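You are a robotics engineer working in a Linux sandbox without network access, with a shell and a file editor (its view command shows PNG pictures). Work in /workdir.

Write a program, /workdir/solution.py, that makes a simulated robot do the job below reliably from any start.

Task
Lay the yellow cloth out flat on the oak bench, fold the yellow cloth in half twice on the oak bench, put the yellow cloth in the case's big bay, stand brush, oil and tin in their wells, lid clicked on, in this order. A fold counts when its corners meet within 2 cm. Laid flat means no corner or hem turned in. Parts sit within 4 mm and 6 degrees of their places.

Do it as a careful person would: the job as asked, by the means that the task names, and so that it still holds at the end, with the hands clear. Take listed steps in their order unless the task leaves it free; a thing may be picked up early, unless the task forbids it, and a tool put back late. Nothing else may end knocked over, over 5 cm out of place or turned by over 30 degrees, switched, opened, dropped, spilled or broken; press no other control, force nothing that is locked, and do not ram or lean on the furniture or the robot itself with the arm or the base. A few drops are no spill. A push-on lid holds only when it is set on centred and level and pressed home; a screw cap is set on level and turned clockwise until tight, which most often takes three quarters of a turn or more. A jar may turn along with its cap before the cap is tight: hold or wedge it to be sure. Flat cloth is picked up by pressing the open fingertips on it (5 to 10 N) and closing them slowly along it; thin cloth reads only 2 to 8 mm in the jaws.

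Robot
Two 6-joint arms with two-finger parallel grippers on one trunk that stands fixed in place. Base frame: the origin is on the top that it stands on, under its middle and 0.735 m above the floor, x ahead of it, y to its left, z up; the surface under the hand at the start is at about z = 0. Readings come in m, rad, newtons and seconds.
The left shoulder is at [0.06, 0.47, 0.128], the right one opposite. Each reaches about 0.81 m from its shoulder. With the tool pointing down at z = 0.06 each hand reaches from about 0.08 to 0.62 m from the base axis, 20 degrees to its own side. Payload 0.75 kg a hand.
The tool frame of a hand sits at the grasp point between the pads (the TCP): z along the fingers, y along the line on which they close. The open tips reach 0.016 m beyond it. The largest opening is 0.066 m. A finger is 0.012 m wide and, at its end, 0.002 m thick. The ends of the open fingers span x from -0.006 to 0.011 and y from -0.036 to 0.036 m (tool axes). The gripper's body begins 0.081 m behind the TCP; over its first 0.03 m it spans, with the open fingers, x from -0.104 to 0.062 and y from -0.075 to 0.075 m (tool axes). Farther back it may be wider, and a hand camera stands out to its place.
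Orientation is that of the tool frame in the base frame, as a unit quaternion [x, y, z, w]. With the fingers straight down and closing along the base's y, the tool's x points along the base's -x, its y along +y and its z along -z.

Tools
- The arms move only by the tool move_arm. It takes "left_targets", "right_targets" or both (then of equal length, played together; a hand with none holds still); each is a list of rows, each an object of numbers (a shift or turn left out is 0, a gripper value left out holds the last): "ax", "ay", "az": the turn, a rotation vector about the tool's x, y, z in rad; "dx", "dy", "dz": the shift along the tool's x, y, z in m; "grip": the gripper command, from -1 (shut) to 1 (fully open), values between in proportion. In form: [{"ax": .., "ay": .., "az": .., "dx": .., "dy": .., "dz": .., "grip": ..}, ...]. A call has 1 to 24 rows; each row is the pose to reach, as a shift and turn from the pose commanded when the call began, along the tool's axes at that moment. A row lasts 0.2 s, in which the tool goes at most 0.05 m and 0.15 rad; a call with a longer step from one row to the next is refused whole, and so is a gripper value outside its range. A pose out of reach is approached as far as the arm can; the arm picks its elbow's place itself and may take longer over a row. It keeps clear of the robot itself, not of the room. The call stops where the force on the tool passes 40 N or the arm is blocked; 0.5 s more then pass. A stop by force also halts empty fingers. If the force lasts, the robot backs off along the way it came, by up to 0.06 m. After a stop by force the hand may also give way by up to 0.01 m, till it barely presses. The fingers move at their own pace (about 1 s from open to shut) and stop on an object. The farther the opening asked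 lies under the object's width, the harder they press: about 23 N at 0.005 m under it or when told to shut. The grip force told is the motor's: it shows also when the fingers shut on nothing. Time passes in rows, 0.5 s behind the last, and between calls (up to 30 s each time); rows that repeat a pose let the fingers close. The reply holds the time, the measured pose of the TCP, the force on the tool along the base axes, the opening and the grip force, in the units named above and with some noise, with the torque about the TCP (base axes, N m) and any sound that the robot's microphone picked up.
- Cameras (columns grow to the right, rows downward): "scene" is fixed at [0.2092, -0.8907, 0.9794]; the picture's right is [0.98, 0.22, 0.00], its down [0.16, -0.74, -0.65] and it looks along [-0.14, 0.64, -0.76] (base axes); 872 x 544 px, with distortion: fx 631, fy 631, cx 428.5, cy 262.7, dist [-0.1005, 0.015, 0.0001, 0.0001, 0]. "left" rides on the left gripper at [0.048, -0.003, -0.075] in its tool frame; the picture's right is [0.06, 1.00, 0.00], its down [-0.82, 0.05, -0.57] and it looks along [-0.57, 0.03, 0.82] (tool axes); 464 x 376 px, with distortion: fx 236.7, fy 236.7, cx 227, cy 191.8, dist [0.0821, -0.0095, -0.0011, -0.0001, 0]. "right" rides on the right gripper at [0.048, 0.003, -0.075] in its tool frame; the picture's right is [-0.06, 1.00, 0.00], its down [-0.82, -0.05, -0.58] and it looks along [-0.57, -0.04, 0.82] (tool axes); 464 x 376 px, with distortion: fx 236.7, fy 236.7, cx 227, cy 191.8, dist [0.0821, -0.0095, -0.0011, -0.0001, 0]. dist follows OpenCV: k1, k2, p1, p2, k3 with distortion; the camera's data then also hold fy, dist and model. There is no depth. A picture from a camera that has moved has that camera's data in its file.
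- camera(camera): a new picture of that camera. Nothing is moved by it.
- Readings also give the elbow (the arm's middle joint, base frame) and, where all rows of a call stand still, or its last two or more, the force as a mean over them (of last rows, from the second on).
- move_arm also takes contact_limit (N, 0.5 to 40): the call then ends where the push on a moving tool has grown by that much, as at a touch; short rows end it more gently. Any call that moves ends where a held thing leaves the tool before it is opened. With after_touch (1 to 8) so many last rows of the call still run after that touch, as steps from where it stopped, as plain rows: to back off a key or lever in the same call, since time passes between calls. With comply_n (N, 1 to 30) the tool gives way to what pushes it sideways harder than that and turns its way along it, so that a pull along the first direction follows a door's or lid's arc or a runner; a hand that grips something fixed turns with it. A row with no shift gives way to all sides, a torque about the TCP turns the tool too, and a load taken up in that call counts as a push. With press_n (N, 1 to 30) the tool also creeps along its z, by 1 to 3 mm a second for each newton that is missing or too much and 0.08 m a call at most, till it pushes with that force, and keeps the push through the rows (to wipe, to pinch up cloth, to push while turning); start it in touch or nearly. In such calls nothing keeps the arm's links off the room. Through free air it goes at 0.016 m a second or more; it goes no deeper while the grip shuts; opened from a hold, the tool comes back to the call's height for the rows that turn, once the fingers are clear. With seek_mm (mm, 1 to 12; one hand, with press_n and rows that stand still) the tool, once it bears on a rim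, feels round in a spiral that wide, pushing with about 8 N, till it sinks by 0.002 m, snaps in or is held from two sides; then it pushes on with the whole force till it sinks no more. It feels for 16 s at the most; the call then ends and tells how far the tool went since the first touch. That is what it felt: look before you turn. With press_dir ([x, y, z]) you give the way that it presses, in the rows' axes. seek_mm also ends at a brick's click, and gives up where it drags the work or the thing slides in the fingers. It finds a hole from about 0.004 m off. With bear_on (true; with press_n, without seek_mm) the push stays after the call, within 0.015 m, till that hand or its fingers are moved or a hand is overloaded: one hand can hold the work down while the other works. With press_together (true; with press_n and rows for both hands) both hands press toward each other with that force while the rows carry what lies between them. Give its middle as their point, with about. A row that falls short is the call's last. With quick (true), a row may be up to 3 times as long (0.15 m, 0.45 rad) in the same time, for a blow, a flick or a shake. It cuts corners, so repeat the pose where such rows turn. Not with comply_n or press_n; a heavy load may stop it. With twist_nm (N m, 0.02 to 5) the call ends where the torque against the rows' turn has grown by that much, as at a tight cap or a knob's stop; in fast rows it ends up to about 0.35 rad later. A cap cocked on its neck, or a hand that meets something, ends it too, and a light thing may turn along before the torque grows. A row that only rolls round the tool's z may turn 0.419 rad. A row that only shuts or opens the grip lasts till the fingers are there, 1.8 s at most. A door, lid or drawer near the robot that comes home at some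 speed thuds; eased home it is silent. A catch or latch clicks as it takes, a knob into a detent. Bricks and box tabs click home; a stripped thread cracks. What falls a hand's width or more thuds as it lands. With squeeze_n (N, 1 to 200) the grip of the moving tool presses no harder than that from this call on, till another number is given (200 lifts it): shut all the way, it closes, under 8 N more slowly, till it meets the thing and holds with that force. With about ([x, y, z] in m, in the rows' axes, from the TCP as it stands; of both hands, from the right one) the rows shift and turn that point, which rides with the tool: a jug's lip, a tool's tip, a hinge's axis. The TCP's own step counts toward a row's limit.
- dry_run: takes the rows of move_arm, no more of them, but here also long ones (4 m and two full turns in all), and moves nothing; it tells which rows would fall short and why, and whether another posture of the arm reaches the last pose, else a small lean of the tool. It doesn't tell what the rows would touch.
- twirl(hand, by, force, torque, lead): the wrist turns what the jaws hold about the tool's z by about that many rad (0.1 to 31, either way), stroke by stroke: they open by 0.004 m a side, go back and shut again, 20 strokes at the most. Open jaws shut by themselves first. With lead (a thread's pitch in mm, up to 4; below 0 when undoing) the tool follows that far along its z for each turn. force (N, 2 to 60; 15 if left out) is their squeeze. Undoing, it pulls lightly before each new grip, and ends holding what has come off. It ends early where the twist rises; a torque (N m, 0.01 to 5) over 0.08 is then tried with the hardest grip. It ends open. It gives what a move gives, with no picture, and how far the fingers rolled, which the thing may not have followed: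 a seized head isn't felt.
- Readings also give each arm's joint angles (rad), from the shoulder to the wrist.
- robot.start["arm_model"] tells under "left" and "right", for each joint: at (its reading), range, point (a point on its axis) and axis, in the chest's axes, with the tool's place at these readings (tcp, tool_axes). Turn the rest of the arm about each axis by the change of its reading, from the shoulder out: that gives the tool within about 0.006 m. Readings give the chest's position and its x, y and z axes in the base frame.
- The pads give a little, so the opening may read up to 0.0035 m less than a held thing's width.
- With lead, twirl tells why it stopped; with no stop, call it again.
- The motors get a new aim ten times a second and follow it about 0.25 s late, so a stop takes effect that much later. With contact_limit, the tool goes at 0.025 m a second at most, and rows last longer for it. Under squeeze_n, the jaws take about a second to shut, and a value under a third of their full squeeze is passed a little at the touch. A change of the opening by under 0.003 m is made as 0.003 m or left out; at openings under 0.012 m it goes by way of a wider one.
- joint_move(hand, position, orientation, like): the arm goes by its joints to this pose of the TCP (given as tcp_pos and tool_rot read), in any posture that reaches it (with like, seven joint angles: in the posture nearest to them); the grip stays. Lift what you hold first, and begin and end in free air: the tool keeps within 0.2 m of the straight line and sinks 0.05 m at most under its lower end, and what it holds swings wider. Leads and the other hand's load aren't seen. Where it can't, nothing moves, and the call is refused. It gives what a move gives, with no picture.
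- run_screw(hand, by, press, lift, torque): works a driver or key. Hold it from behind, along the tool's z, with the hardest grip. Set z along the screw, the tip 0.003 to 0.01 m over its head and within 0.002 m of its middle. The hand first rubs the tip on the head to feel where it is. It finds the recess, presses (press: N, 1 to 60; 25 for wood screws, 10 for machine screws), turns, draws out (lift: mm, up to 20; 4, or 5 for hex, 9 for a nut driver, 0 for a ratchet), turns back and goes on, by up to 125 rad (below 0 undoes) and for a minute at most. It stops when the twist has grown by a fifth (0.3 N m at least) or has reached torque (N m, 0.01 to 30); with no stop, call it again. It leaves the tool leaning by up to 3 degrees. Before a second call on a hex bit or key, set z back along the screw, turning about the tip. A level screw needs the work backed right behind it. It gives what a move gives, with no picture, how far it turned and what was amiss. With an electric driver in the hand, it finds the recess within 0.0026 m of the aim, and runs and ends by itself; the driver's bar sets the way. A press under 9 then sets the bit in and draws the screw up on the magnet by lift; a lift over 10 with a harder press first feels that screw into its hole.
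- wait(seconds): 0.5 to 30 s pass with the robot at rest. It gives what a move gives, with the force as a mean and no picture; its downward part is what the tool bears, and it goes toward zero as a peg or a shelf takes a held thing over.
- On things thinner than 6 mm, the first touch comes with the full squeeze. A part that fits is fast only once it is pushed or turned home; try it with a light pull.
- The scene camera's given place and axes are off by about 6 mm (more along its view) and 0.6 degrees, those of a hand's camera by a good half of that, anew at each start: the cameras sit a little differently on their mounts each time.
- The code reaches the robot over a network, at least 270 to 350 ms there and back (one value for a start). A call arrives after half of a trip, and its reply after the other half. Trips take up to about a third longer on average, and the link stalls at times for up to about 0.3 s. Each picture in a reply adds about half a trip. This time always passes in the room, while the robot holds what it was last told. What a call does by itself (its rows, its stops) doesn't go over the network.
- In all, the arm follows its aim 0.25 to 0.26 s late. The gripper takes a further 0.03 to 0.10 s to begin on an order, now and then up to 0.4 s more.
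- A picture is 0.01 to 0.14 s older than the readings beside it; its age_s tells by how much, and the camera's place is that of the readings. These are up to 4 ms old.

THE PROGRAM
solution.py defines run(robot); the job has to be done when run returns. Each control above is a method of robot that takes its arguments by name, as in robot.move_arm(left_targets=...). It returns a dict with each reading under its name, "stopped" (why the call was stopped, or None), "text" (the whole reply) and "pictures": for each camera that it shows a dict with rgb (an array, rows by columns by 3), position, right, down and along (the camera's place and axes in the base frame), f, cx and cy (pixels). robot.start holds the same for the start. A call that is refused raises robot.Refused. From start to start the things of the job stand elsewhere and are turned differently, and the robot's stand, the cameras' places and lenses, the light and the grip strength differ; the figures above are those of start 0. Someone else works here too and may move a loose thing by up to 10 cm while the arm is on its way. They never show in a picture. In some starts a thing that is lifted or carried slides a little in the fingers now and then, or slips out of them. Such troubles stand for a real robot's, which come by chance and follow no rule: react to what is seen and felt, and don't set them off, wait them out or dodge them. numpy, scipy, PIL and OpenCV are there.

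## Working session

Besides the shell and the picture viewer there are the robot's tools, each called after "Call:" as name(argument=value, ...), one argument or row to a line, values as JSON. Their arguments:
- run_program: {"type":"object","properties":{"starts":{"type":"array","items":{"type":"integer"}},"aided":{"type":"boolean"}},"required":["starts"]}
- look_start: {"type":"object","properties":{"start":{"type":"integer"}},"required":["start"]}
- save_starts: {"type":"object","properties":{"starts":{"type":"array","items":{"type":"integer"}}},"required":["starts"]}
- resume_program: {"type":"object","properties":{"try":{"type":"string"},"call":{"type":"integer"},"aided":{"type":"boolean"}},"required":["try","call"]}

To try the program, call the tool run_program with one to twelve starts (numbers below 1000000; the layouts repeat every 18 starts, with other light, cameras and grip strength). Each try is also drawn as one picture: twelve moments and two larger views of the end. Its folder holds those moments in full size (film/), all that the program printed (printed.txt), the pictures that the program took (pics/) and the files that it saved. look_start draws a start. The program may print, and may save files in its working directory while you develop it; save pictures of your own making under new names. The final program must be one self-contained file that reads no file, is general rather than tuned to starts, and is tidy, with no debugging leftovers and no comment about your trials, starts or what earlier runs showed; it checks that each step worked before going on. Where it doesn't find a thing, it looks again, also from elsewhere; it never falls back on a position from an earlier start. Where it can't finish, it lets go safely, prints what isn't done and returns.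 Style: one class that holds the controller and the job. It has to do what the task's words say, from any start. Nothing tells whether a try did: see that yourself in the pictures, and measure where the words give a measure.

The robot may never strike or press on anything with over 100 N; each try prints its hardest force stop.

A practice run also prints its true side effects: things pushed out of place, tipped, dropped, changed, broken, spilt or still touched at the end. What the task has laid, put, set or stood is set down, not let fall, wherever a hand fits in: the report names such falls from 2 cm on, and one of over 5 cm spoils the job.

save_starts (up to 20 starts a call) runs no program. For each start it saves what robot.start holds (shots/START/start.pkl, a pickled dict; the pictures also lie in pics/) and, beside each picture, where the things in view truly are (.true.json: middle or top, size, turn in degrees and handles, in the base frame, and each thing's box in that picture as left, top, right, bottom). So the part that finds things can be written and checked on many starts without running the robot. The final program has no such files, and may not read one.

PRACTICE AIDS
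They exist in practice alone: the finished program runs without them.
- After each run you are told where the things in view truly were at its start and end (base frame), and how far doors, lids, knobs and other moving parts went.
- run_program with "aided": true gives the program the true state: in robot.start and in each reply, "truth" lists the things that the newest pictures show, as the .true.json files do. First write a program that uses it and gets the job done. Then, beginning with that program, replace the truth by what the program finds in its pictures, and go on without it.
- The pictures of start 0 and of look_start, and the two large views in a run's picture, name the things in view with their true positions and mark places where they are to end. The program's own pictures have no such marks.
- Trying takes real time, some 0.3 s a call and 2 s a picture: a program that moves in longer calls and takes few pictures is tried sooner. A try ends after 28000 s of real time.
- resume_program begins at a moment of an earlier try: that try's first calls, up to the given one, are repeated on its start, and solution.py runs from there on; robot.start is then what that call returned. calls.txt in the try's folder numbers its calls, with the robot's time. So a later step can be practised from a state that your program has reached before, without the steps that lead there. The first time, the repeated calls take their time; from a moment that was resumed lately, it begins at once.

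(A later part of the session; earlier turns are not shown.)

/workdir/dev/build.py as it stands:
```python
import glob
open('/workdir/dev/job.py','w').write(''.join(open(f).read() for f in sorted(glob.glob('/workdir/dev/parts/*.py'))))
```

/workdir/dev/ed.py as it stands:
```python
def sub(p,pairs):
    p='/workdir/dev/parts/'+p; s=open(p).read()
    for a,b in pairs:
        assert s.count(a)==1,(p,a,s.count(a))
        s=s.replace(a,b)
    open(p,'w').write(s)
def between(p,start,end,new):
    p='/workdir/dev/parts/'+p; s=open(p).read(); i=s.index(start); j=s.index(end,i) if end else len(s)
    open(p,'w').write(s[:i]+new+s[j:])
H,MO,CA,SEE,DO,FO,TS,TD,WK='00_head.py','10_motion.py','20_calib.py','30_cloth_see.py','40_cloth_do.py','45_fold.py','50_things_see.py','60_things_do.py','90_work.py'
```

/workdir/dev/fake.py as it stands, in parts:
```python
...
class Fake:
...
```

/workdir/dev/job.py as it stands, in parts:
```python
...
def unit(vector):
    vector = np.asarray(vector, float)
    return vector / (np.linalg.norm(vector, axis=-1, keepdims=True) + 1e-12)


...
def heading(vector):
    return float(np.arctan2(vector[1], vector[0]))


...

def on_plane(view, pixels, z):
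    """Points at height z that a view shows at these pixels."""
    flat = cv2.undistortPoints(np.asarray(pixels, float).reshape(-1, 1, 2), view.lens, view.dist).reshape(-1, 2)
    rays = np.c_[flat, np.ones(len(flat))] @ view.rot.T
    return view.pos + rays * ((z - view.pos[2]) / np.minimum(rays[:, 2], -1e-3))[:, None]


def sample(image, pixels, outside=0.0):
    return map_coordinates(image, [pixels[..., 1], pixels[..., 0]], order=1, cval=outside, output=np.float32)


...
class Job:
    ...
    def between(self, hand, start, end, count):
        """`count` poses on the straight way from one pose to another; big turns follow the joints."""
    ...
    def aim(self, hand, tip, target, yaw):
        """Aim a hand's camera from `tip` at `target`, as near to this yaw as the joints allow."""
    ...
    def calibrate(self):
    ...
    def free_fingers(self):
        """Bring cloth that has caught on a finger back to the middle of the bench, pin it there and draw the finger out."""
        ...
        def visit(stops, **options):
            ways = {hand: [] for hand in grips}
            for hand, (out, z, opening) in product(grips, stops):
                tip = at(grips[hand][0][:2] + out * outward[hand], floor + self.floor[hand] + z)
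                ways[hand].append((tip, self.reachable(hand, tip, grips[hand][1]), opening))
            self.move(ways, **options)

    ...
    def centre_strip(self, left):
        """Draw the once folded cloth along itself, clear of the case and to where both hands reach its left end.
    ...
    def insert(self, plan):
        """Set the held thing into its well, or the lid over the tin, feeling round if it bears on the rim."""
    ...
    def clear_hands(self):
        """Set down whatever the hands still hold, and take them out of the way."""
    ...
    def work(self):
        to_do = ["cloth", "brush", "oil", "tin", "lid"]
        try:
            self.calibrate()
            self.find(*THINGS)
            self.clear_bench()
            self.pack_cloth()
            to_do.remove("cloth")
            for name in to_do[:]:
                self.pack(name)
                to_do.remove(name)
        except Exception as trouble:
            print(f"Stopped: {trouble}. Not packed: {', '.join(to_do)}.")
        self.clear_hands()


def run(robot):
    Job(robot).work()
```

```bash
cd /workdir/dev; grep -E "STATE|SQUARE|IN BAY|FETCH|SPREAD|STROKES|FREE|half|corners" ../tmp/log.txt | cut -c1-150 | head -70; sed -n 1440,1720p job.py
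```

```text
[18 t=44 rt=1] FOUND {'tin': [300, 450, 0], 'lid': [350, 450, 0], 'oil': [400, 450, 0], 'brush': [450, 450, 0]} {'yellow cloth': [238, 33, 16], 'oak b
[31 t=108 rt=4] STATE seen None made 0 area 0.0288 open 0.3 None
[31 t=108 rt=4] SPREAD flip False side -1.0
[66 t=107 rt=5] STATE seen None made 0 area 0.0967 open 0.3 ([157, 157, 157, 157], 0.0, [0, 0, 0, 24], [0.0, 0.0, 0.0, 0.0])
[74 t=127 rt=5] STROKES 1 ('
[78 t=108 rt=5] STATE seen None made 0 area 0.0967 open 0.3 ([157, 157, 157, 157], 0.0, [0, 0, 24, 0], [0.0, 0.0, 0.0, 0.0])
[78 t=108 rt=5] SPREAD flip False side 1.0
[104 t=111 rt=6] STATE seen None made 0 area 0.0967 open 0.3 ([157, 157, 157, 157], 0.0, [0, 24, 0, 0], [0.0, 0.0, 0.0, 0.0])
[114 t=138 rt=7] STROKES 1 ('
[119 t=111 rt=8] STATE seen None made 0 area 0.0967 open 0.3 ([157, 157, 157, 157], 0.0, [24, 0, 0, 0], [0.0, 0.0, 0.0, 0.0])
[119 t=111 rt=8] SPREAD flip True side 1.0
[143 t=107 rt=9] STATE seen None made 0 area 0.0967 open 0.3 ([157, 157, 157, 157], 0.0, [24, 0, 0, 0], [0.0, 0.0, 0.0, 0.0])
[153 t=134 rt=9] STROKES 1 ('
[158 t=110 rt=10] STATE seen 0 made 0 area 0.0967 open 0.3 ([157, 157, 157, 157], 0.0, [0, 24, 0, 0], [0.0, 0.0, 0.0, 0.0])
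[173 t=144 rt=10] CLOTH half [[206, 69, 1], [161, -26, 1], [299, -38, 1], [265, 174, 2]] 0.3 0.061
[173 t=144 rt=10] corners [[330, 188], [330, -118]]
[191 t=107 rt=11] STATE seen 0 made 1 area 0.0967 open 0.3 ([157, 157, 157, 157], 0.0, [0, 0, 0, 0], [0.0, 0.0, 0.0, 0.0])
[194 t=102 rt=11] STATE seen 1 made 0 area 0.0484 open 0.3 ([157, 157, 157, 157], 0.0, [0, 0, 0, 0], [0.0, 0.0, 0.0, 0.0])
[194 t=102 rt=11] FETCH [1. 0.]
[205 t=103 rt=12] STATE seen 1 made 0 area 0.0487 open 0.3 ([157, 157, 157, 157], 0.0, [0, 0, 0, 0], [0.0, 0.0, 0.0, 0.0])
[205 t=103 rt=12] FETCH [0. 0.]
[218 t=108 rt=12] STATE seen 2 made 0 area 0.025 open 0.3 ([157, 157, 157, 157], 0.0, [0, 0, 0, 0], [0.0, 0.0, 0.0, 0.0])
[218 t=108 rt=12] FETCH [0. 0.]
[229 t=102 rt=13] STATE seen 2 made 0 area 0.025 open 0.3 ([157, 157, 157, 157], 0.0, [0, 0, 0, 0], [0.0, 0.0, 0.0, 0.0])
[229 t=102 rt=13] FETCH [0. 0.]
[242 t=107 rt=13] STATE seen 2 made 0 area 0.025 open 0.3 ([180, 180, 180, 180], 0.0, [0, 0, 0, 0], [0.0, 0.0, 0.0, 0.0])
[242 t=107 rt=13] FETCH [0. 0.]
[255 t=109 rt=14] STATE seen 2 made 0 area 0.025 open 0.3 ([157, 157, 157, 157], 0.0, [0, 0, 0, 0], [0.0, 0.0, 0.0, 0.0])
[255 t=109 rt=14] FETCH [0. 0.]
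[266 t=102 rt=15] STATE seen 2 made 0 area 0.024 open 0.3 ([157, 157, 157, 157], 0.0, [0, 0, 0, 0], [0.0, 0.0, 0.0, 0.0])
[266 t=102 rt=15] FETCH [0. 0.]
[287 t=107 rt=18] STATE seen None made 0 area 0.0288 open 0.3 None
[287 t=107 rt=18] SPREAD flip False side -1.0
[322 t=107 rt=19] STATE seen 0 made 0 area 0.0967 open 0.3 ([157, 157, 157, 157], 0.0, [0, 0, 0, 0], [0.0, 0.0, 0.0, 0.0])
[322 t=107 rt=19] STROKES 0 
[337 t=141 rt=19] CLOTH half [[206, 69, 1], [161, -26, 1], [299, -38, 1], [265, 174, 2]] 0.3 0.061
[337 t=141 rt=19] corners [[330, 188], [330, -118]]
[355 t=107 rt=20] STATE seen 1 made 1 area 0.0487 open 0.3 ([157, 157, 157, 157], 0.0, [0, 0, 0, 0], [0.0, 0.0, 0.0, 0.0])
[384 t=111 rt=21] STATE seen 2 made 2 area 0.025 open 0.3 ([157, 157, 157, 157], 0.0, [0, 0, 0, 0], [0.0, 0.0, 0.0, 0.0])
[403 t=111 rt=22] STATE seen 2 made 2 area 0.025 open 0.3 ([157, 157, 157, 157], 0.0, [0, 0, 0, 0], [0.0, 0.0, 0.0, 0.0])
[412 t=135 rt=22] STROKES 1 ('
[416 t=109 rt=22] STATE seen 2 made 2 area 0.025 open 0.3 ([157, 157, 157, 157], 0.0, [0, 0, 0, 0], [0.0, 0.0, 0.0, 0.0])
[416 t=109 rt=22] SQUARE True
[434 t=150 rt=22] STATE seen 2 made bay area 0.025 open 0.3 ([157, 157, 157, 157], 0.0, [0, 0, 0, 0], [0.0, 0.0, 0.0, 0.0])
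[434 t=150 rt=22] IN BAY False
[437 t=104 rt=23] STATE seen 2 made 0 area 0.025 open 0.3 ([157, 157, 157, 157], 0.0, [0, 0, 0, 0], [0.0, 0.0, 0.0, 0.0])
[437 t=104 rt=23] FETCH [-0.7011  0.713 ]
[449 t=103 rt=23] STATE seen 2 made 0 area 0.025 open 0.3 ([157, 157, 157, 157], 0.0, [0, 0, 0, 0], [0.0, 0.0, 0.0, 0.0])
[449 t=103 rt=23] FETCH [0. 0.]
[460 t=102 rt=24] STATE seen 2 made 0 area 0.025 open 0.3 ([157, 157, 157, 157], 0.0, [0, 0, 0, 0], [0.0, 0.0, 0.0, 0.0])
[460 t=102 rt=24] FETCH [0. 0.]
[471 t=103 rt=24] STATE seen 2 made 0 area 0.025 open 0.3 ([157, 157, 157, 157], 0.0, [0, 0, 0, 0], [0.0, 0.0, 0.0, 0.0])
[471 t=103 rt=24] FETCH [0. 0.]
[484 t=107 rt=25] STATE seen 2 made 0 area 0.025 open 0.3 ([157, 157, 157, 157], 0.0, [0, 0, 0, 0], [0.0, 0.0, 0.0, 0.0])
[484 t=107 rt=25] FETCH [0. 0.]
[497 t=107 rt=26] STATE seen 2 made 0 area 0.025 open 0.3 ([157, 157, 157, 157], 0.0, [0, 0, 0, 0], [0.0, 0.0, 0.0, 0.0])
[497 t=107 rt=26] FETCH [0. 0.]
[508 t=102 rt=26] STATE seen 2 made 0 area 0.025 open 0.3 ([157, 157, 157, 157], 0.0, [0, 0, 0, 0], [0.0, 0.0, 0.0, 0.0])
[508 t=102 rt=26] FETCH [0. 0.]
            blunt = self.cloth.box.blunt
            if not self.stroke_corners([k for k in np.argsort(-blunt)[:2] if blunt[k] > 0.011], HEM_STROKE):
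                return
            if self.survey_cloth(CLOTH_SPOT) or self.cloth.box is None or self.cloth.box.blunt.sum() > blunt.sum() - 0.008:
                return

    def lay_flat(self):
        """Spread the cloth until it lies flat where the hands can fold it; says whether it does."""
        best, stalls = 0.0, 0
        for _ in range(ROUNDS):
            if self.cloth.box is not None and self.cloth.area > (0.084 if stalls else 0.091):
                self.stroke_open()
            cloth = self.cloth
            if cloth.folds == 0 and (cloth.area > SMOOTH or stalls > 1) and self.plan_first_fold(cloth.box):
                return True
            on_bench = self.ground(np.c_[cloth.outline, np.zeros(len(cloth.outline))]).mean() < 0.3 * CASE_BLOCK
            folded = cloth.folds or self.open_side.any()
            plan = on_bench and not folded and stalls < 4 and self.choose_spread(cloth, stalls > 0)
            if plan:
                self.spread(cloth, plan)
            else:
                self.fetch(cloth)
            self.survey_cloth(CLOTH_SPOT)
            best = max(best, cloth.area) if plan else 0.0
            stalls = stalls + 1 if self.cloth.area < best + 0.003 else 0
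        return False
    # ------------------------------------------------------------------ folding

    def plan_first_fold(self, box):
        """How the hands take the two far corners of the flat cloth, or None."""
        ends = [box.tips[np.argmax(box.tips @ [1, side])] for side in (1, -1)]
        inward = heading(ends[0] - ends[1]) + np.pi / 2
        plans = [(0.8 * (left + right), self.plan_bites([cloth_tip(ends[0], inward + np.pi / 4 + left),
                                                         cloth_tip(ends[1], inward - np.pi / 4 - right)], (1, -1)))
                 for left, right in product((0.0, 0.25, 0.5), repeat=2)]
        return min((plan for plan in plans if plan[1]), key=lambda plan: plan[0] + plan[1].cost, default=(0, None))[1]

    def corner_ahead(self, view, side):
        """The left (`side` 1) or right (-1) corner of the half that has been laid on the bench, or None."""
        cloth = self.map_cloth([view], LAYER)
        if cloth is None or (cloth.outline[:, 0] > TURNING_POINT[0] + 0.1).sum() < 30:
            return None
        k = np.where(cloth.outline[:, 0] > TURNING_POINT[0] + 0.1, cloth.outline @ [1.0, side], -np.inf).argmax()
        ring = project(view, edge_ring(at(cloth.outline[k], LAYER), 0.006, 12)[0])
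        seen = in_picture(view, ring).all() and sample(view.robot, ring).max() < 0.5
        return cloth.outline[k] if seen and tip_angles(cloth.outline, 20)[k] < 2.6 else None

    def lay_lower_half(self, yaws):
        """Draw the hanging cloth backwards over the bench; returns its trailing corners if they lie well."""
        looking = {"left": -1.35, "right": 1.35}
        self.move_pair(*[self.pair(TURNING_POINT + [x, 0.0], FOLD_SPAN, z,
                                   {hand: yaws[hand] + share * (looking[hand] - yaws[hand]) for hand in HANDS},
                                   lean=np.array([0.2 * share, 0.0])) for x, z, share in LOWER_HALF], step=0.02)
        self.call("wait", seconds=0.5)
        views = [self.look(hand) for hand in HANDS]
        sighted = [[self.corner_ahead(view, side) for view in views[::side]] for side in (1, -1)]
        for left, right in product(*sighted):
            if left is not None and right is not None and abs(norm(left - right) - 0.305) < 0.025:
                return np.array([left, right])
        return None

    def take_to_fold(self, planner, folds):
        """Take the cloth as planned, looking at it anew after a miss; returns the pinches, or None."""
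        for _ in range(3):
            bites = planner(self.cloth.box)
            if bites is None or self.take(bites):
                return bites
            if not self.survey_cloth(None, folds):
                break
        return None

    def first_fold(self):
        """Hang the cloth from an edge, lay its lower half down backwards and its upper half forwards onto it.

        Says whether it then lies neatly folded.
        """
        bites = self.take_to_fold(self.plan_first_fold, 0)
        if bites is None:
            return False
        swing = wrap(np.pi / 2 - heading(bites.left.grip - bites.right.grip))
        yaws = {"left": bites.left.yaw + swing, "right": bites.right.yaw + swing}
        self.hang(bites, TURNING_POINT + [0.3, 0.0], FOLD_SPAN, yaws)
        for tries_left in (2, 1, 0):
            corners = self.lay_lower_half(yaws)
            if corners is not None or not tries_left or not self.holds_cloth(*HANDS):
                break
            self.move_pair(*[self.pair(TURNING_POINT + [x, 0.0], FOLD_SPAN, z, yaws) for x, z in ((0.12, 0.28), (0.25, 0.35))])
        if corners is None or not self.holds_cloth(*HANDS):
            self.move_pair(self.pair(TURNING_POINT, FOLD_SPAN, 0.012, yaws), step=0.02)
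            self.let_go(*HANDS)
            return False
        angle = heading(corners[0] - corners[1])
        forward, left = along(angle - np.pi / 2), along(angle)
        start = TURNING_POINT + [0.035, 0.0]
        target = corners.mean(0) - FIRST_INSET * forward
        turned = {hand: yaw + angle - np.pi / 2 for hand, yaw in yaws.items()}
        self.move_pair(*[self.pair(start + share * (target - start), FOLD_SPAN, z, turned,
                                   np.pi / 2 + min(1, 2 * share) * (angle - np.pi / 2))
                         for share, z in ((0.35, 0.125), (0.6, 0.1), (0.82, 0.06), (0.96, 0.033), (1.01, 0.022))], step=0.02)
        self.move_pair(self.pair(target, FOLD_SPAN, 0.012, turned, angle), step=0.01)
        self.let_go_flat({"left": unit(forward + left), "right": unit(forward - left)}, 2, drawn=True)
        self.open_side = forward
        return self.survey_cloth(corners.mean(0) - 0.08 * forward, 1) and self.centre_strip(left)

    def centre_strip(self, left):
        """Draw the once folded cloth along itself, clear of the case and to where both hands reach its left end.

        Says whether it still lies folded.
        """
        box = self.cloth.box
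        for off in TURNING_POINT[1] - self.cloth.middle[1] - np.arange(0.0, 0.05, 0.012):
            far = abs(off) > 0.015
            shift = far * (off + 0.008) * left
            if self.plan_second_fold(SimpleNamespace(corners=box.corners + shift, tips=box.tips + shift)):
                break
        if not far:
            return True
        self.shove("left" if off > 0 else "right", self.cloth.middle + 0.11 * np.sign(off) * left, 1.1 * off * left)
        return self.survey_cloth(self.cloth.middle + off * left, 1)

    def plan_second_fold(self, box):
        """How the hands take the left end of the strip, at its open corners and at its fold; or None."""
        taken, goals = ([np.argmax(box.corners @ [side, end]) for side in (1, -1)] for end in (1, -1))
        forward = heading(box.corners[goals].mean(0) - box.corners[taken].mean(0))
        if norm(box.corners[goals[0]] - box.corners[taken[0]]) < 0.28:
            return None
        plans = [(0.8 * (abs(left) + 0.3 * abs(right)),
                  self.plan_bites([cloth_tip(box.tips[taken[0]], forward - np.pi / 4 + left, 2, opening=0.05),
                                   cloth_tip(box.tips[taken[1]], forward + np.pi / 4 + right, 2)], (1, 1)))
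                 for left, right in product((0.0, 0.2), (0.0, 0.15, 0.3, 0.45))]
        bites = min((plan for plan in plans if plan[1]), key=lambda plan: plan[0] + plan[1].cost, default=(0, None))[1]
        if bites:
            bites.goal, bites.forward = box.corners[goals[0]], forward
        return bites

    def corner_beneath(self, guess):
        """Where the left hand, just short of it, sees the strip's open corner; `guess` if it has no clear sight."""
        view = self.look("left")
        points = at(guess, 2 * LAYER) + grid((-0.05, 0.05), (-0.05, 0.05), 0.001, 0.0)
        pixels = project(view, points)
        seen = in_picture(view, pixels) & (sample(view.robot, pixels) < 0.5)
        yellow = (seen & (sample(view.yellowness - view.redness, pixels) > 0.34)).astype(np.uint8)
        beyond = cv2.morphologyEx(yellow, cv2.MORPH_OPEN, disc(1)) * ((points - self.pose("left")[0])[..., :2] @ self.open_side)
        corner = points[beyond > beyond.max() - 0.002].mean(0)
        clear = beyond.max() > 0.018 and seen[norm(points - corner) < 0.005].mean() > 0.85
        return corner[:2] if clear and np.abs(corner[:2] - guess).max() < 0.045 else guess

    def second_fold(self):
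        """Carry the strip's left end over to its right end and lay it down there; says whether it then lies folded.

        The end turns over on the way, so the jaws turn to let it trail from their other side.
        """
        bites = self.take_to_fold(self.plan_second_fold, 1)
        if bites is None:
            return False
        forward, across = along(bites.forward), along(bites.forward + np.pi / 2)
        start, span = (bites.left.grip + bites.right.grip) / 2, norm(bites.left.grip - bites.right.grip) + 0.013

        def carry(middle, z, share, lean=0.0, splay=0.0):
            yaws = {hand: bite.yaw - share * (wrap(bite.inward - bites.forward) + side * np.pi / 4)
                    for hand, bite, side in zip(HANDS, (bites.left, bites.right), (-1, 1))}
            self.move_pair(self.pair(middle, span, z, yaws, heading(across), lean * forward, splay), step=0.013)

        carry(start + 0.02 * forward, 0.035, 0.0)
        carry(start + 0.06 * forward, 0.075, 0.2)
        goal, self.open_side = bites.goal, unit(forward + across)
        for short, *stop in FOLD_ARC:
            carry(goal - (SECOND_INSET + [short, span / 2]) @ [forward, across], *stop)
            if 0.0 < short < 0.04:
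                goal = self.corner_beneath(goal)
        self.settle(*HANDS, within=0.0015, tries=2)
        ways = {}
        for hand, outward in (("left", unit(forward + across)), ("right", unit(forward - across))):
            grip, rotation = self.pose(hand)
            tips = [(at(grip[:2] + out * outward, z + self.floor[hand]), opening) for out, z, opening in UNROLL]
            ways[hand] = [(tip, self.reachable(hand, tip, rotation), opening) for tip, opening in tips]
        self.move(ways, step=0.008)
        self.survey_cloth(goal - 0.075 * (forward + across), 2)
        return self.cloth.box is not None and self.cloth.area < 0.034

    def make_ready(self):
        """Turn the second fold toward the case and stroke the open corners flat; says whether the cloth then lies neatly folded."""
        corner = self.cloth.box.corners[np.argmax(self.cloth.box.corners @ self.open_side)]
        self.smooth_toward(corner, unit(corner - self.cloth.middle), (0.11, 0.06))
        spin = wrap(self.case[2] + np.pi / 2 - self.edge_toward(np.pi / 2)[1])
        self.shove("right", self.cloth.middle + np.clip((PACKET_SPOT - self.cloth.middle) / 2, -0.025, 0.025), np.zeros(2), spin)
        self.open_side = along(self.case[2] + 0.75 * np.pi)
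        self.survey_cloth(PACKET_SPOT, 2)
        if self.cloth.box is not None:
            self.stroke_corners([np.argmax(self.cloth.box.corners @ self.open_side)], CROSS_STROKE)
        return self.survey_cloth(self.cloth.middle, 2) and (self.is_square() or not self.has_time())

    def smooth_toward(self, corner, way, distances):
        """Smooth the folded cloth out toward its open corners, pinning it at these distances from them."""
        hand, waist = "right", heading(corner - SHOULDERS["right"])
        yaw = min((waist + wrap(heading(way) + side * np.pi / 2 - waist) for side in (1, -1)), key=lambda yaw: abs(yaw - waist))
        above = at(corner - distances[0] * way, 0.05)
        self.park(other(hand))
        self.travel(hand, above, self.upright(hand, above, yaw), 0.012, height=0.07)
        for distance in distances:
            self.smooth(hand, corner - distance * way, yaw, way, 0.013, 0.012, 0.064)

    def shove(self, hand, spot, shift, spin=0.0):
        """Press the open fingertips on the folded cloth, and draw or turn it on the bench."""
        rotation = self.upright(hand, at(spot + shift, 0.05), heading(spot - SHOULDERS[hand]) - spin / 2)
        self.park(other(hand))
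        self.travel(hand, at(spot, 0.05), rotation, 0.06, height=0.08)
        self.go(hand, (at(spot, 0.012), rotation), step=0.008)
        for _ in range(2):
            position, axes = self.arms[hand].command
            self.send({hand: [(position + at(share * shift, 0.0), axes @ about_z(-share * spin), 0.06)
                              for share in np.r_[0, 0, 0, np.linspace(0, 0.5, 13 if spin else 5), 0.5]]},
                      press_n=4, press_dir=self.press_way(hand))
        tip, rotation = self.pose(hand)
        self.go(hand, (at(tip, 0.07), rotation), step=0.015)

    def edge_toward(self, angle):
        """The middle of the folded cloth's edge that faces this way most nearly, and the way inward from it."""
        far, near = (self.cloth.box.corners[np.argmax(self.cloth.box.corners @ along(angle + side * np.pi / 4))] for side in (1, -1))
        return (far + near) / 2, heading(far - near) + np.pi / 2

    def stow(self):
        """Draw the cloth by its second fold over the case's wall into the bay; says whether it then lies there.

        A pinch at that fold takes all layers along, as one at an open edge does not.
        """
        hand = "right"
        self.park(other(hand))
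        self.find_case()
        for _ in range(4):
            middle, inward = self.edge_toward(-np.pi / 2)
            bite = self.plan_bite(hand, cloth_tip(middle, inward, layers=4.5, pointed=False, opening=0.048), -1)
            if bite is None:
                shift = PACKET_SPOT - self.cloth.middle
                self.shove(hand, self.cloth.middle + 0.04 * unit(shift), shift)
            elif self.pinch(hand, bite):
                break
            else:
                self.let_go(hand)
            if not self.survey_cloth(None, 2):
                return False
        else:
            return False
        self.go(hand, (at(bite.grip + 0.015 * along(inward), 0.055), bite.rotation), step=0.015)
        start, goal = bite.grip, self.from_case(BAY_MIDDLE + [0.0, -0.058, 0.0])[:2]
        swing = wrap(self.case[2] + np.pi / 2 - inward)
        tips = [(at(start + [min(1, 2 * share), share] * (goal - start), z), min(1, 2 * share))
                for share, z in ((0.1, 0.06), (0.5, 0.06), (0.75, 0.055), (0.92, 0.04), (1.0, 0.024))]
        self.go(hand, *[(tip, self.upright(hand, tip, bite.yaw + share * swing)) for tip, share in tips], step=0.012)
        self.let_go_flat({hand: along(inward + swing + np.pi)}, 4, (0.0, 0.012), CASE_FLOOR)
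        return self.lies_in_bay()

    def lies_in_bay(self):
        """Look whether the cloth lies neatly folded between the bay's walls."""
        cloth = self.map_cloth([self.find_case()], 0.012)
        if cloth is None:
            return False
        self.cloth, cloth.box = cloth, self.fit_box(cloth)
        local = (cloth.outline - self.case[:2]) @ about_z(self.case[2])[:2, :2]
        return (np.abs(local - BAY_MIDDLE[:2]) < BAY_HALF).all() and (self.is_square() or not self.has_time())

    def pack_cloth(self):
        """Lay the cloth flat, fold it twice and put it in the bay, starting over where a step has gone wrong."""
        while self.has_time():
            self.survey_cloth()
            if self.lay_flat() and self.first_fold() and self.second_fold() and self.make_ready() and self.stow():
                if not self.is_square():
                    print("The cloth is in the bay, but its corners may not meet within 2 cm.")
                return
            print("The cloth does not lie as it should; starting over with it.")
        raise RuntimeError("the cloth could not be laid flat, folded and put in the bay")

    # ------------------------------------------------------------------ seeing the things

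    @staticmethod
    def tone(view, name):
        """How much each pixel of a view has one of the things' tones."""
        light, redness, yellowness = view.light, view.redness, view.yellowness
        if name == "wax":
            return ramp(light, 0.8, 1.15) * ramp(yellowness, 0.5, 0.32) * ramp(yellowness - redness, 0.04, 0.14)
        if name == "blue":
```

```bash
cd /workdir/dev; sed -n 990,1012p job.py; for n in 95 547 1098 1247 1658 1929; do sed -n ${n}p job.py; done; grep -n "def free_fingers" -B42 -A30 job.py
```

```text
        self.cloth = cloth
        roughly = folds > 0 and cloth.box is not None and 0.075 < cloth.area * 2**folds < 0.135
        return cloth.folds == folds or (roughly and not self.has_time())

    def cloth_tips(self, cloth):
        """Tips of the outline: place, way inward, and how much each looks like a true corner."""
        outline = cloth.outline
        fine, middle, coarse = (tip_angles(outline, reach) for reach in (7, 15, 30))
        blend = fine + middle + 0.5 * coarse
        tips = []
        for k in np.flatnonzero((blend == minimum_filter1d(blend, 41, mode="wrap")) & (middle < 2.6)):
            ahead, behind = (unit(outline[(k + step) % len(outline)] - outline[k]) for step in (28, -28))
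            inward = heading(ahead) + coarse[k] / 2
            score = -2.0 * max(0, fine[k] - 1.8) - 1.5 * max(0, middle[k] - 1.75) - max(0, abs(coarse[k] - 1.55) - 0.25)
            tips.append(cloth_tip(outline[k], wrap(inward), pointed=middle[k] < 2.1, score=score))
        return tips

    def fit_box(self, cloth):
        """The outline as a four-sided figure: its corners, and how far the outline strays from it."""
        outline = cloth.outline
        corners = cv2.boxPoints(cv2.minAreaRect((outline * 1000).astype(np.float32))).astype(float) / 1000
        if cross(corners[1] - corners[0], corners[2] - corners[1]) < 0:
            corners = corners[::-1]
UNROLL = ((0.002, 0.02, 0.012), (0.006, 0.026, 0.03), (0.008, 0.032, 0.05), (0.008, 0.032, 0.05), (0.0, 0.05, 0.05), (0.0, 0.08, 0.044))
        gaps = [np.maximum(norm(points[:, :2] - foot[:2]) - THINGS[name].radius, points[:, 2] - foot[2] - THINGS[name].height) - radii
            clear = self.slack("left", tip, waiting) > 0.05 and min(room_gap(tip, waiting), self.things_gap(tip, waiting, 0.0)) > 0.01
            visit([(out, stack + 0.009, opening) for out, opening in ((0.002, 0.012), (0.008, 0.018), (0.013, 0.024), (0.014, 0.024))], step=0.01)
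        far, near = (self.cloth.box.corners[np.argmax(self.cloth.box.corners @ along(angle + side * np.pi / 4))] for side in (1, -1))
        first, last = (np.array([norm(way), heading(way)]) for way in (start[0][:2] - SHOULDERS[hand], end[0][:2] - SHOULDERS[hand]))
1154-    def take(self, bites):
1155-        """Pinch with the left hand and then with the right; if either fails, both let go."""
1156-        self.make_room("right", (at(bites.left.spot, 0.05), bites.left.rotation))
1157-        for hand, bite in zip(HANDS, (bites.left, bites.right)):
1158-            if not self.pinch(hand, bite):
1159-                self.missed.append(bite.point)
1160-                self.let_go(hand)
1161-                if hand == "right":
1162-                    self.set_down("left")
1163-                return False
1164-            if hand == "left":
1165-                self.go("left", (at(bite.grip, 0.016), bites.waiting))
1166-        return True
1167-
1168-    def hang(self, bites, middle, span, yaws):
1169-        """Lift the pinched cloth until it hangs from both hands, side by side over `middle`."""
1170-        left, right = bites.left.grip, bites.right.grip
1171-        start, angle, apart = (left + right) / 2, heading(left - right), norm(left - right)
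1172-        first = {"left": bites.left.yaw, "right": bites.right.yaw}
1173-        self.move_pair(*[self.pair(start + share * (middle - start), apart + share * (span - apart), z,
1174-                                   {hand: first[hand] + share * (yaws[hand] - first[hand]) for hand in HANDS},
1175-                                   angle + share * wrap(np.pi / 2 - angle))
1176-                         for share, z in ((0.0, 0.05), (0.1, 0.13), (0.35, 0.22), (0.7, 0.3), (1.0, 0.34))], step=0.03)
1177-
1178-    def set_down(self, *hands):
1179-        """Lower these hands to the bench and let the cloth go."""
1180-        self.move({hand: [(at(self.pose(hand)[0], 0.012), self.pose(hand)[1])] for hand in hands}, step=0.02)
1181-        self.let_go(*hands)
1182-
1183-    def let_go(self, *hands, rise=0.08):
1184-        """Open the jaws a little where they are and draw the hands back."""
1185-        self.set_jaws(hands, [min(OPEN, max(self.opening(hand) for hand in hands) + 0.014)] * 2)
1186-        poses = {hand: self.pose(hand) for hand in hands}
1187-        self.move({hand: [(tip - 0.025 * rotation[:, 2] + z * UP, rotation) for z in (0.005, rise)]
1188-                   for hand, (tip, rotation) in poses.items()}, step=0.015)
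1189-
1190-    def pin(self, hand, spot, rotation):
1191-        """Press the shut fingertips on the cloth, and leave them pressing."""
1192-        self.travel(hand, spot + 0.04 * UP, rotation, 0.0, height=0.08)
1193-        self.go(hand, (spot + 0.008 * UP, rotation), step=0.008)
1194-        self.set_jaws([hand], [0.0] * 6, press_n=12, press_dir=self.press_way(hand), bear_on=True)
1195-
1196:    def free_fingers(self):
1197-        """Bring cloth that has caught on a finger back to the middle of the bench, pin it there and draw the finger out."""
1198-        self.park(*HANDS)
1199-        for hand, side in zip(HANDS, (1, -1)):
1200-            view, holder = self.look(hand), other(hand)
1201-            if (view.yellowness - view.redness > 0.55).mean() > 0.02:
1202-                *tips, away, spot = [at(CLOTH_SPOT + [0.0, side * y], z) for y, z in
1203-                                     ((0.2, 0.3), (-0.1, 0.25), (0.02, 0.12), (0.14, 0.03), (0.2, 0.25), (-0.06, 0.0))]
1204-                self.go(hand, *[(tip, self.upright(hand, tip, 0.0), OPEN) for tip in tips], step=0.025)
1205-                rotation = self.upright(holder, spot, 0.0)
1206-                self.pin(holder, spot, rotation)
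1207-                self.go(hand, (away, self.upright(hand, away, 0.0)), step=0.015)
1208-                self.go(holder, (spot + 0.07 * UP, rotation, 0.02), step=0.015)
1209-                self.park(*HANDS)
1210-
1211-    def smooth(self, hand, pin, yaw, way, z, first, last):
1212-        """Press the fingertips down and open the jaws, so that one finger pins the cloth while the other draws it out that way.
1213-
1214-        They come down from height `z`, with the pinning one at `pin`, and open from `first` to `last`.
1215-        """
1216-        tip = at(pin + first / 2 * way, z)
1217-        rotation = self.upright(hand, tip, yaw, SMOOTH_ROLL * way)
1218-        if first:
1219-            self.go(hand, (at(tip, self.pose(hand)[0][2]), rotation, first), (tip + 0.012 * UP, rotation, first), step=0.015)
1220-        self.go(hand, (tip, rotation), step=0.008)
1221-        position, axes = self.arms[hand].command
1222-        openings = np.r_[[first] * 4, np.linspace(max(first + 0.006, 0.012), last, int((last - first) / 0.006)), last, last]
1223-        self.send({hand: [(position + at((opening - first) / 2 * way, 0.0), axes, opening) for opening in openings]},
1224-                  press_n=5, press_dir=self.press_way(hand))
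1225-        self.go(hand, *[(at(self.pose(hand)[0], z + rise), rotation) for rise in (0.015, 0.032 if first else 0.016)], step=0.015)
1226-
```

```bash
cd /workdir/dev; cat > ed_079b.py <<'EOF'
from ed import *
between(H,'def on_plane(','def sample(','')
sub(SEE,[("            ahead, behind = (unit(outline[(k + step) % len(outline)] - outline[k]) for step in (28, -28))\n            inward = heading(ahead) + coarse[k] / 2\n",
          "            inward = heading(outline[(k + 28) % len(outline)] - outline[k]) + coarse[k] / 2\n")])
sub(H,[("(0.008, 0.032, 0.05), (0.0, 0.05, 0.05), (0.0, 0.08, 0.044))","(0.008, 0.032, 0.05),\n          (0.0, 0.05, 0.05), (0.0, 0.08, 0.044))")])
sub(DO,[("            visit([(out, stack + 0.009, opening) for out, opening in ((0.002, 0.012), (0.008, 0.018), (0.013, 0.024), (0.014, 0.024))], step=0.01)",
         "            visit([(out, stack + 0.009, opening)\n                   for out, opening in ((0.002, 0.012), (0.008, 0.018), (0.013, 0.024), (0.014, 0.024))], step=0.01)")])
sub(WK,[("""            print(f"Stopped: {trouble}. Not packed: {', '.join(to_do)}.")
        self.clear_hands()
""","""            print(f"Stopped: {trouble}. Not packed: {', '.join(to_do)}.")
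        try:
            self.clear_hands()
        except (RuntimeError, self.robot.Refused) as trouble:
            print(f"The hands could not be taken out of the way: {trouble}.")
""")])
EOF
python3 ed_079b.py; python3 build.py; cat job.py wrap_tail.py > ../solution.py
cat > t35.py <<'EOF'
import sys; sys.path.insert(0,'/workdir/dev'); sys.path.insert(0,'/workdir')
from fake import *
import solution
os.chdir('/workdir/tmp')
E=solution.Exp
E.calibrate_on=lambda s,h,L:[s.aim(h,*x) for x in L]
j=E(Fake(13)); j.calibrate()
look=E.look
def lk(s,c):
    v=look(s,c)
    if c!='scene': v.yellowness=v.yellowness*0+1; v.redness=v.redness*0
    return v
E.look=lk; j.free_fingers(); E.look=look
B=lambda x0,x1,y0,y1:np.array([[x1,y1],[x0,y1],[x0,y0],[x1,y0]])
E.survey_cloth=lambda s,*a:print('survey',a) or True
sh=E.shove
E.shove=lambda s,*a:print('shove',a) or sh(s,*a)
for dy in (0,.04,-.04):
    c=B(.18,.336,-.114+dy,.198+dy); j.cloth=SimpleNamespace(box=SimpleNamespace(corners=c,tips=c),middle=c.mean(0)); print(dy,j.centre_strip(np.array([0,1.])))
j.clear_hands()
EOF
python3 t35.py; python3 -m pyflakes job.py 2>/dev/null; sed -n 940,985p job.py
```

```text
0 True
shove ('right', array([ 0.258, -0.028]), array([-0.    , -0.0407]))
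survey (array([0.258, 0.045]), 1)
0.04 True
shove ('left', array([0.258, 0.112]), array([0.    , 0.0473]))
survey (array([0.258, 0.045]), 1)
-0.04 True
            return None
        self.make_room(other(hand), pose)
        self.travel(hand, *pose, OPEN)
        return self.look(hand)

    def make_room(self, hand, pose):
        """Park this hand if it is near a pose that the other one is to take."""
        if hands_gap(self.pose(hand), pose) < 0.12 or norm(self.pose(hand)[0][:2] - pose[0][:2]) < 0.3:
            self.park(hand)

    def look_over(self, spot, z):
        """Map the cloth, looking down on it until all of its outline is seen; None if it is not found."""
        views = [self.look("scene")]
        cloth = self.map_cloth(views, z)
        spots = [cloth.middle] if spot is None and cloth else [] if spot is None else [spot]
        spots += [CLOTH_SPOT + [0.0, y] for y in (0.0, 0.2, -0.2)]
        for _ in range(6):
            hand = "left" if spots[0][1] > -0.03 else "right"
            view = self.look_down(hand, spots.pop(0), 0.27)
            views += [view] if view else []
            cloth = self.map_cloth(views, z)
            if cloth:
                count, _, stats, middles = cv2.connectedComponentsWithStats(cloth.unseen)
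                if count == 1 or stats[1:, 4].max() < 150:
                    break
                spots = [map_points(middles[1 + stats[1:, 4].argmax(), ::-1])]
            elif not spots:
                break
        return cloth

    def survey_cloth(self, spot=None, folds=0):
        """Find the cloth and measure it; says whether it lies folded so often.

        Once there is no time left to start over, folds that are only roughly right will do.
        """
        z = 0.003 + LAYER * folds
        cloth = self.look_over(spot, z)
        if cloth is None:
            self.free_fingers()
            cloth = self.look_over(None, z)
        if cloth is None:
            raise RuntimeError("the cloth was not found")
        cloth.box = self.fit_box(cloth)
        cloth.folds = self.count_folds(cloth, cloth.box)
        self.cloth = cloth
        roughly = folds > 0 and cloth.box is not None and 0.075 < cloth.area * 2**folds < 0.135
```

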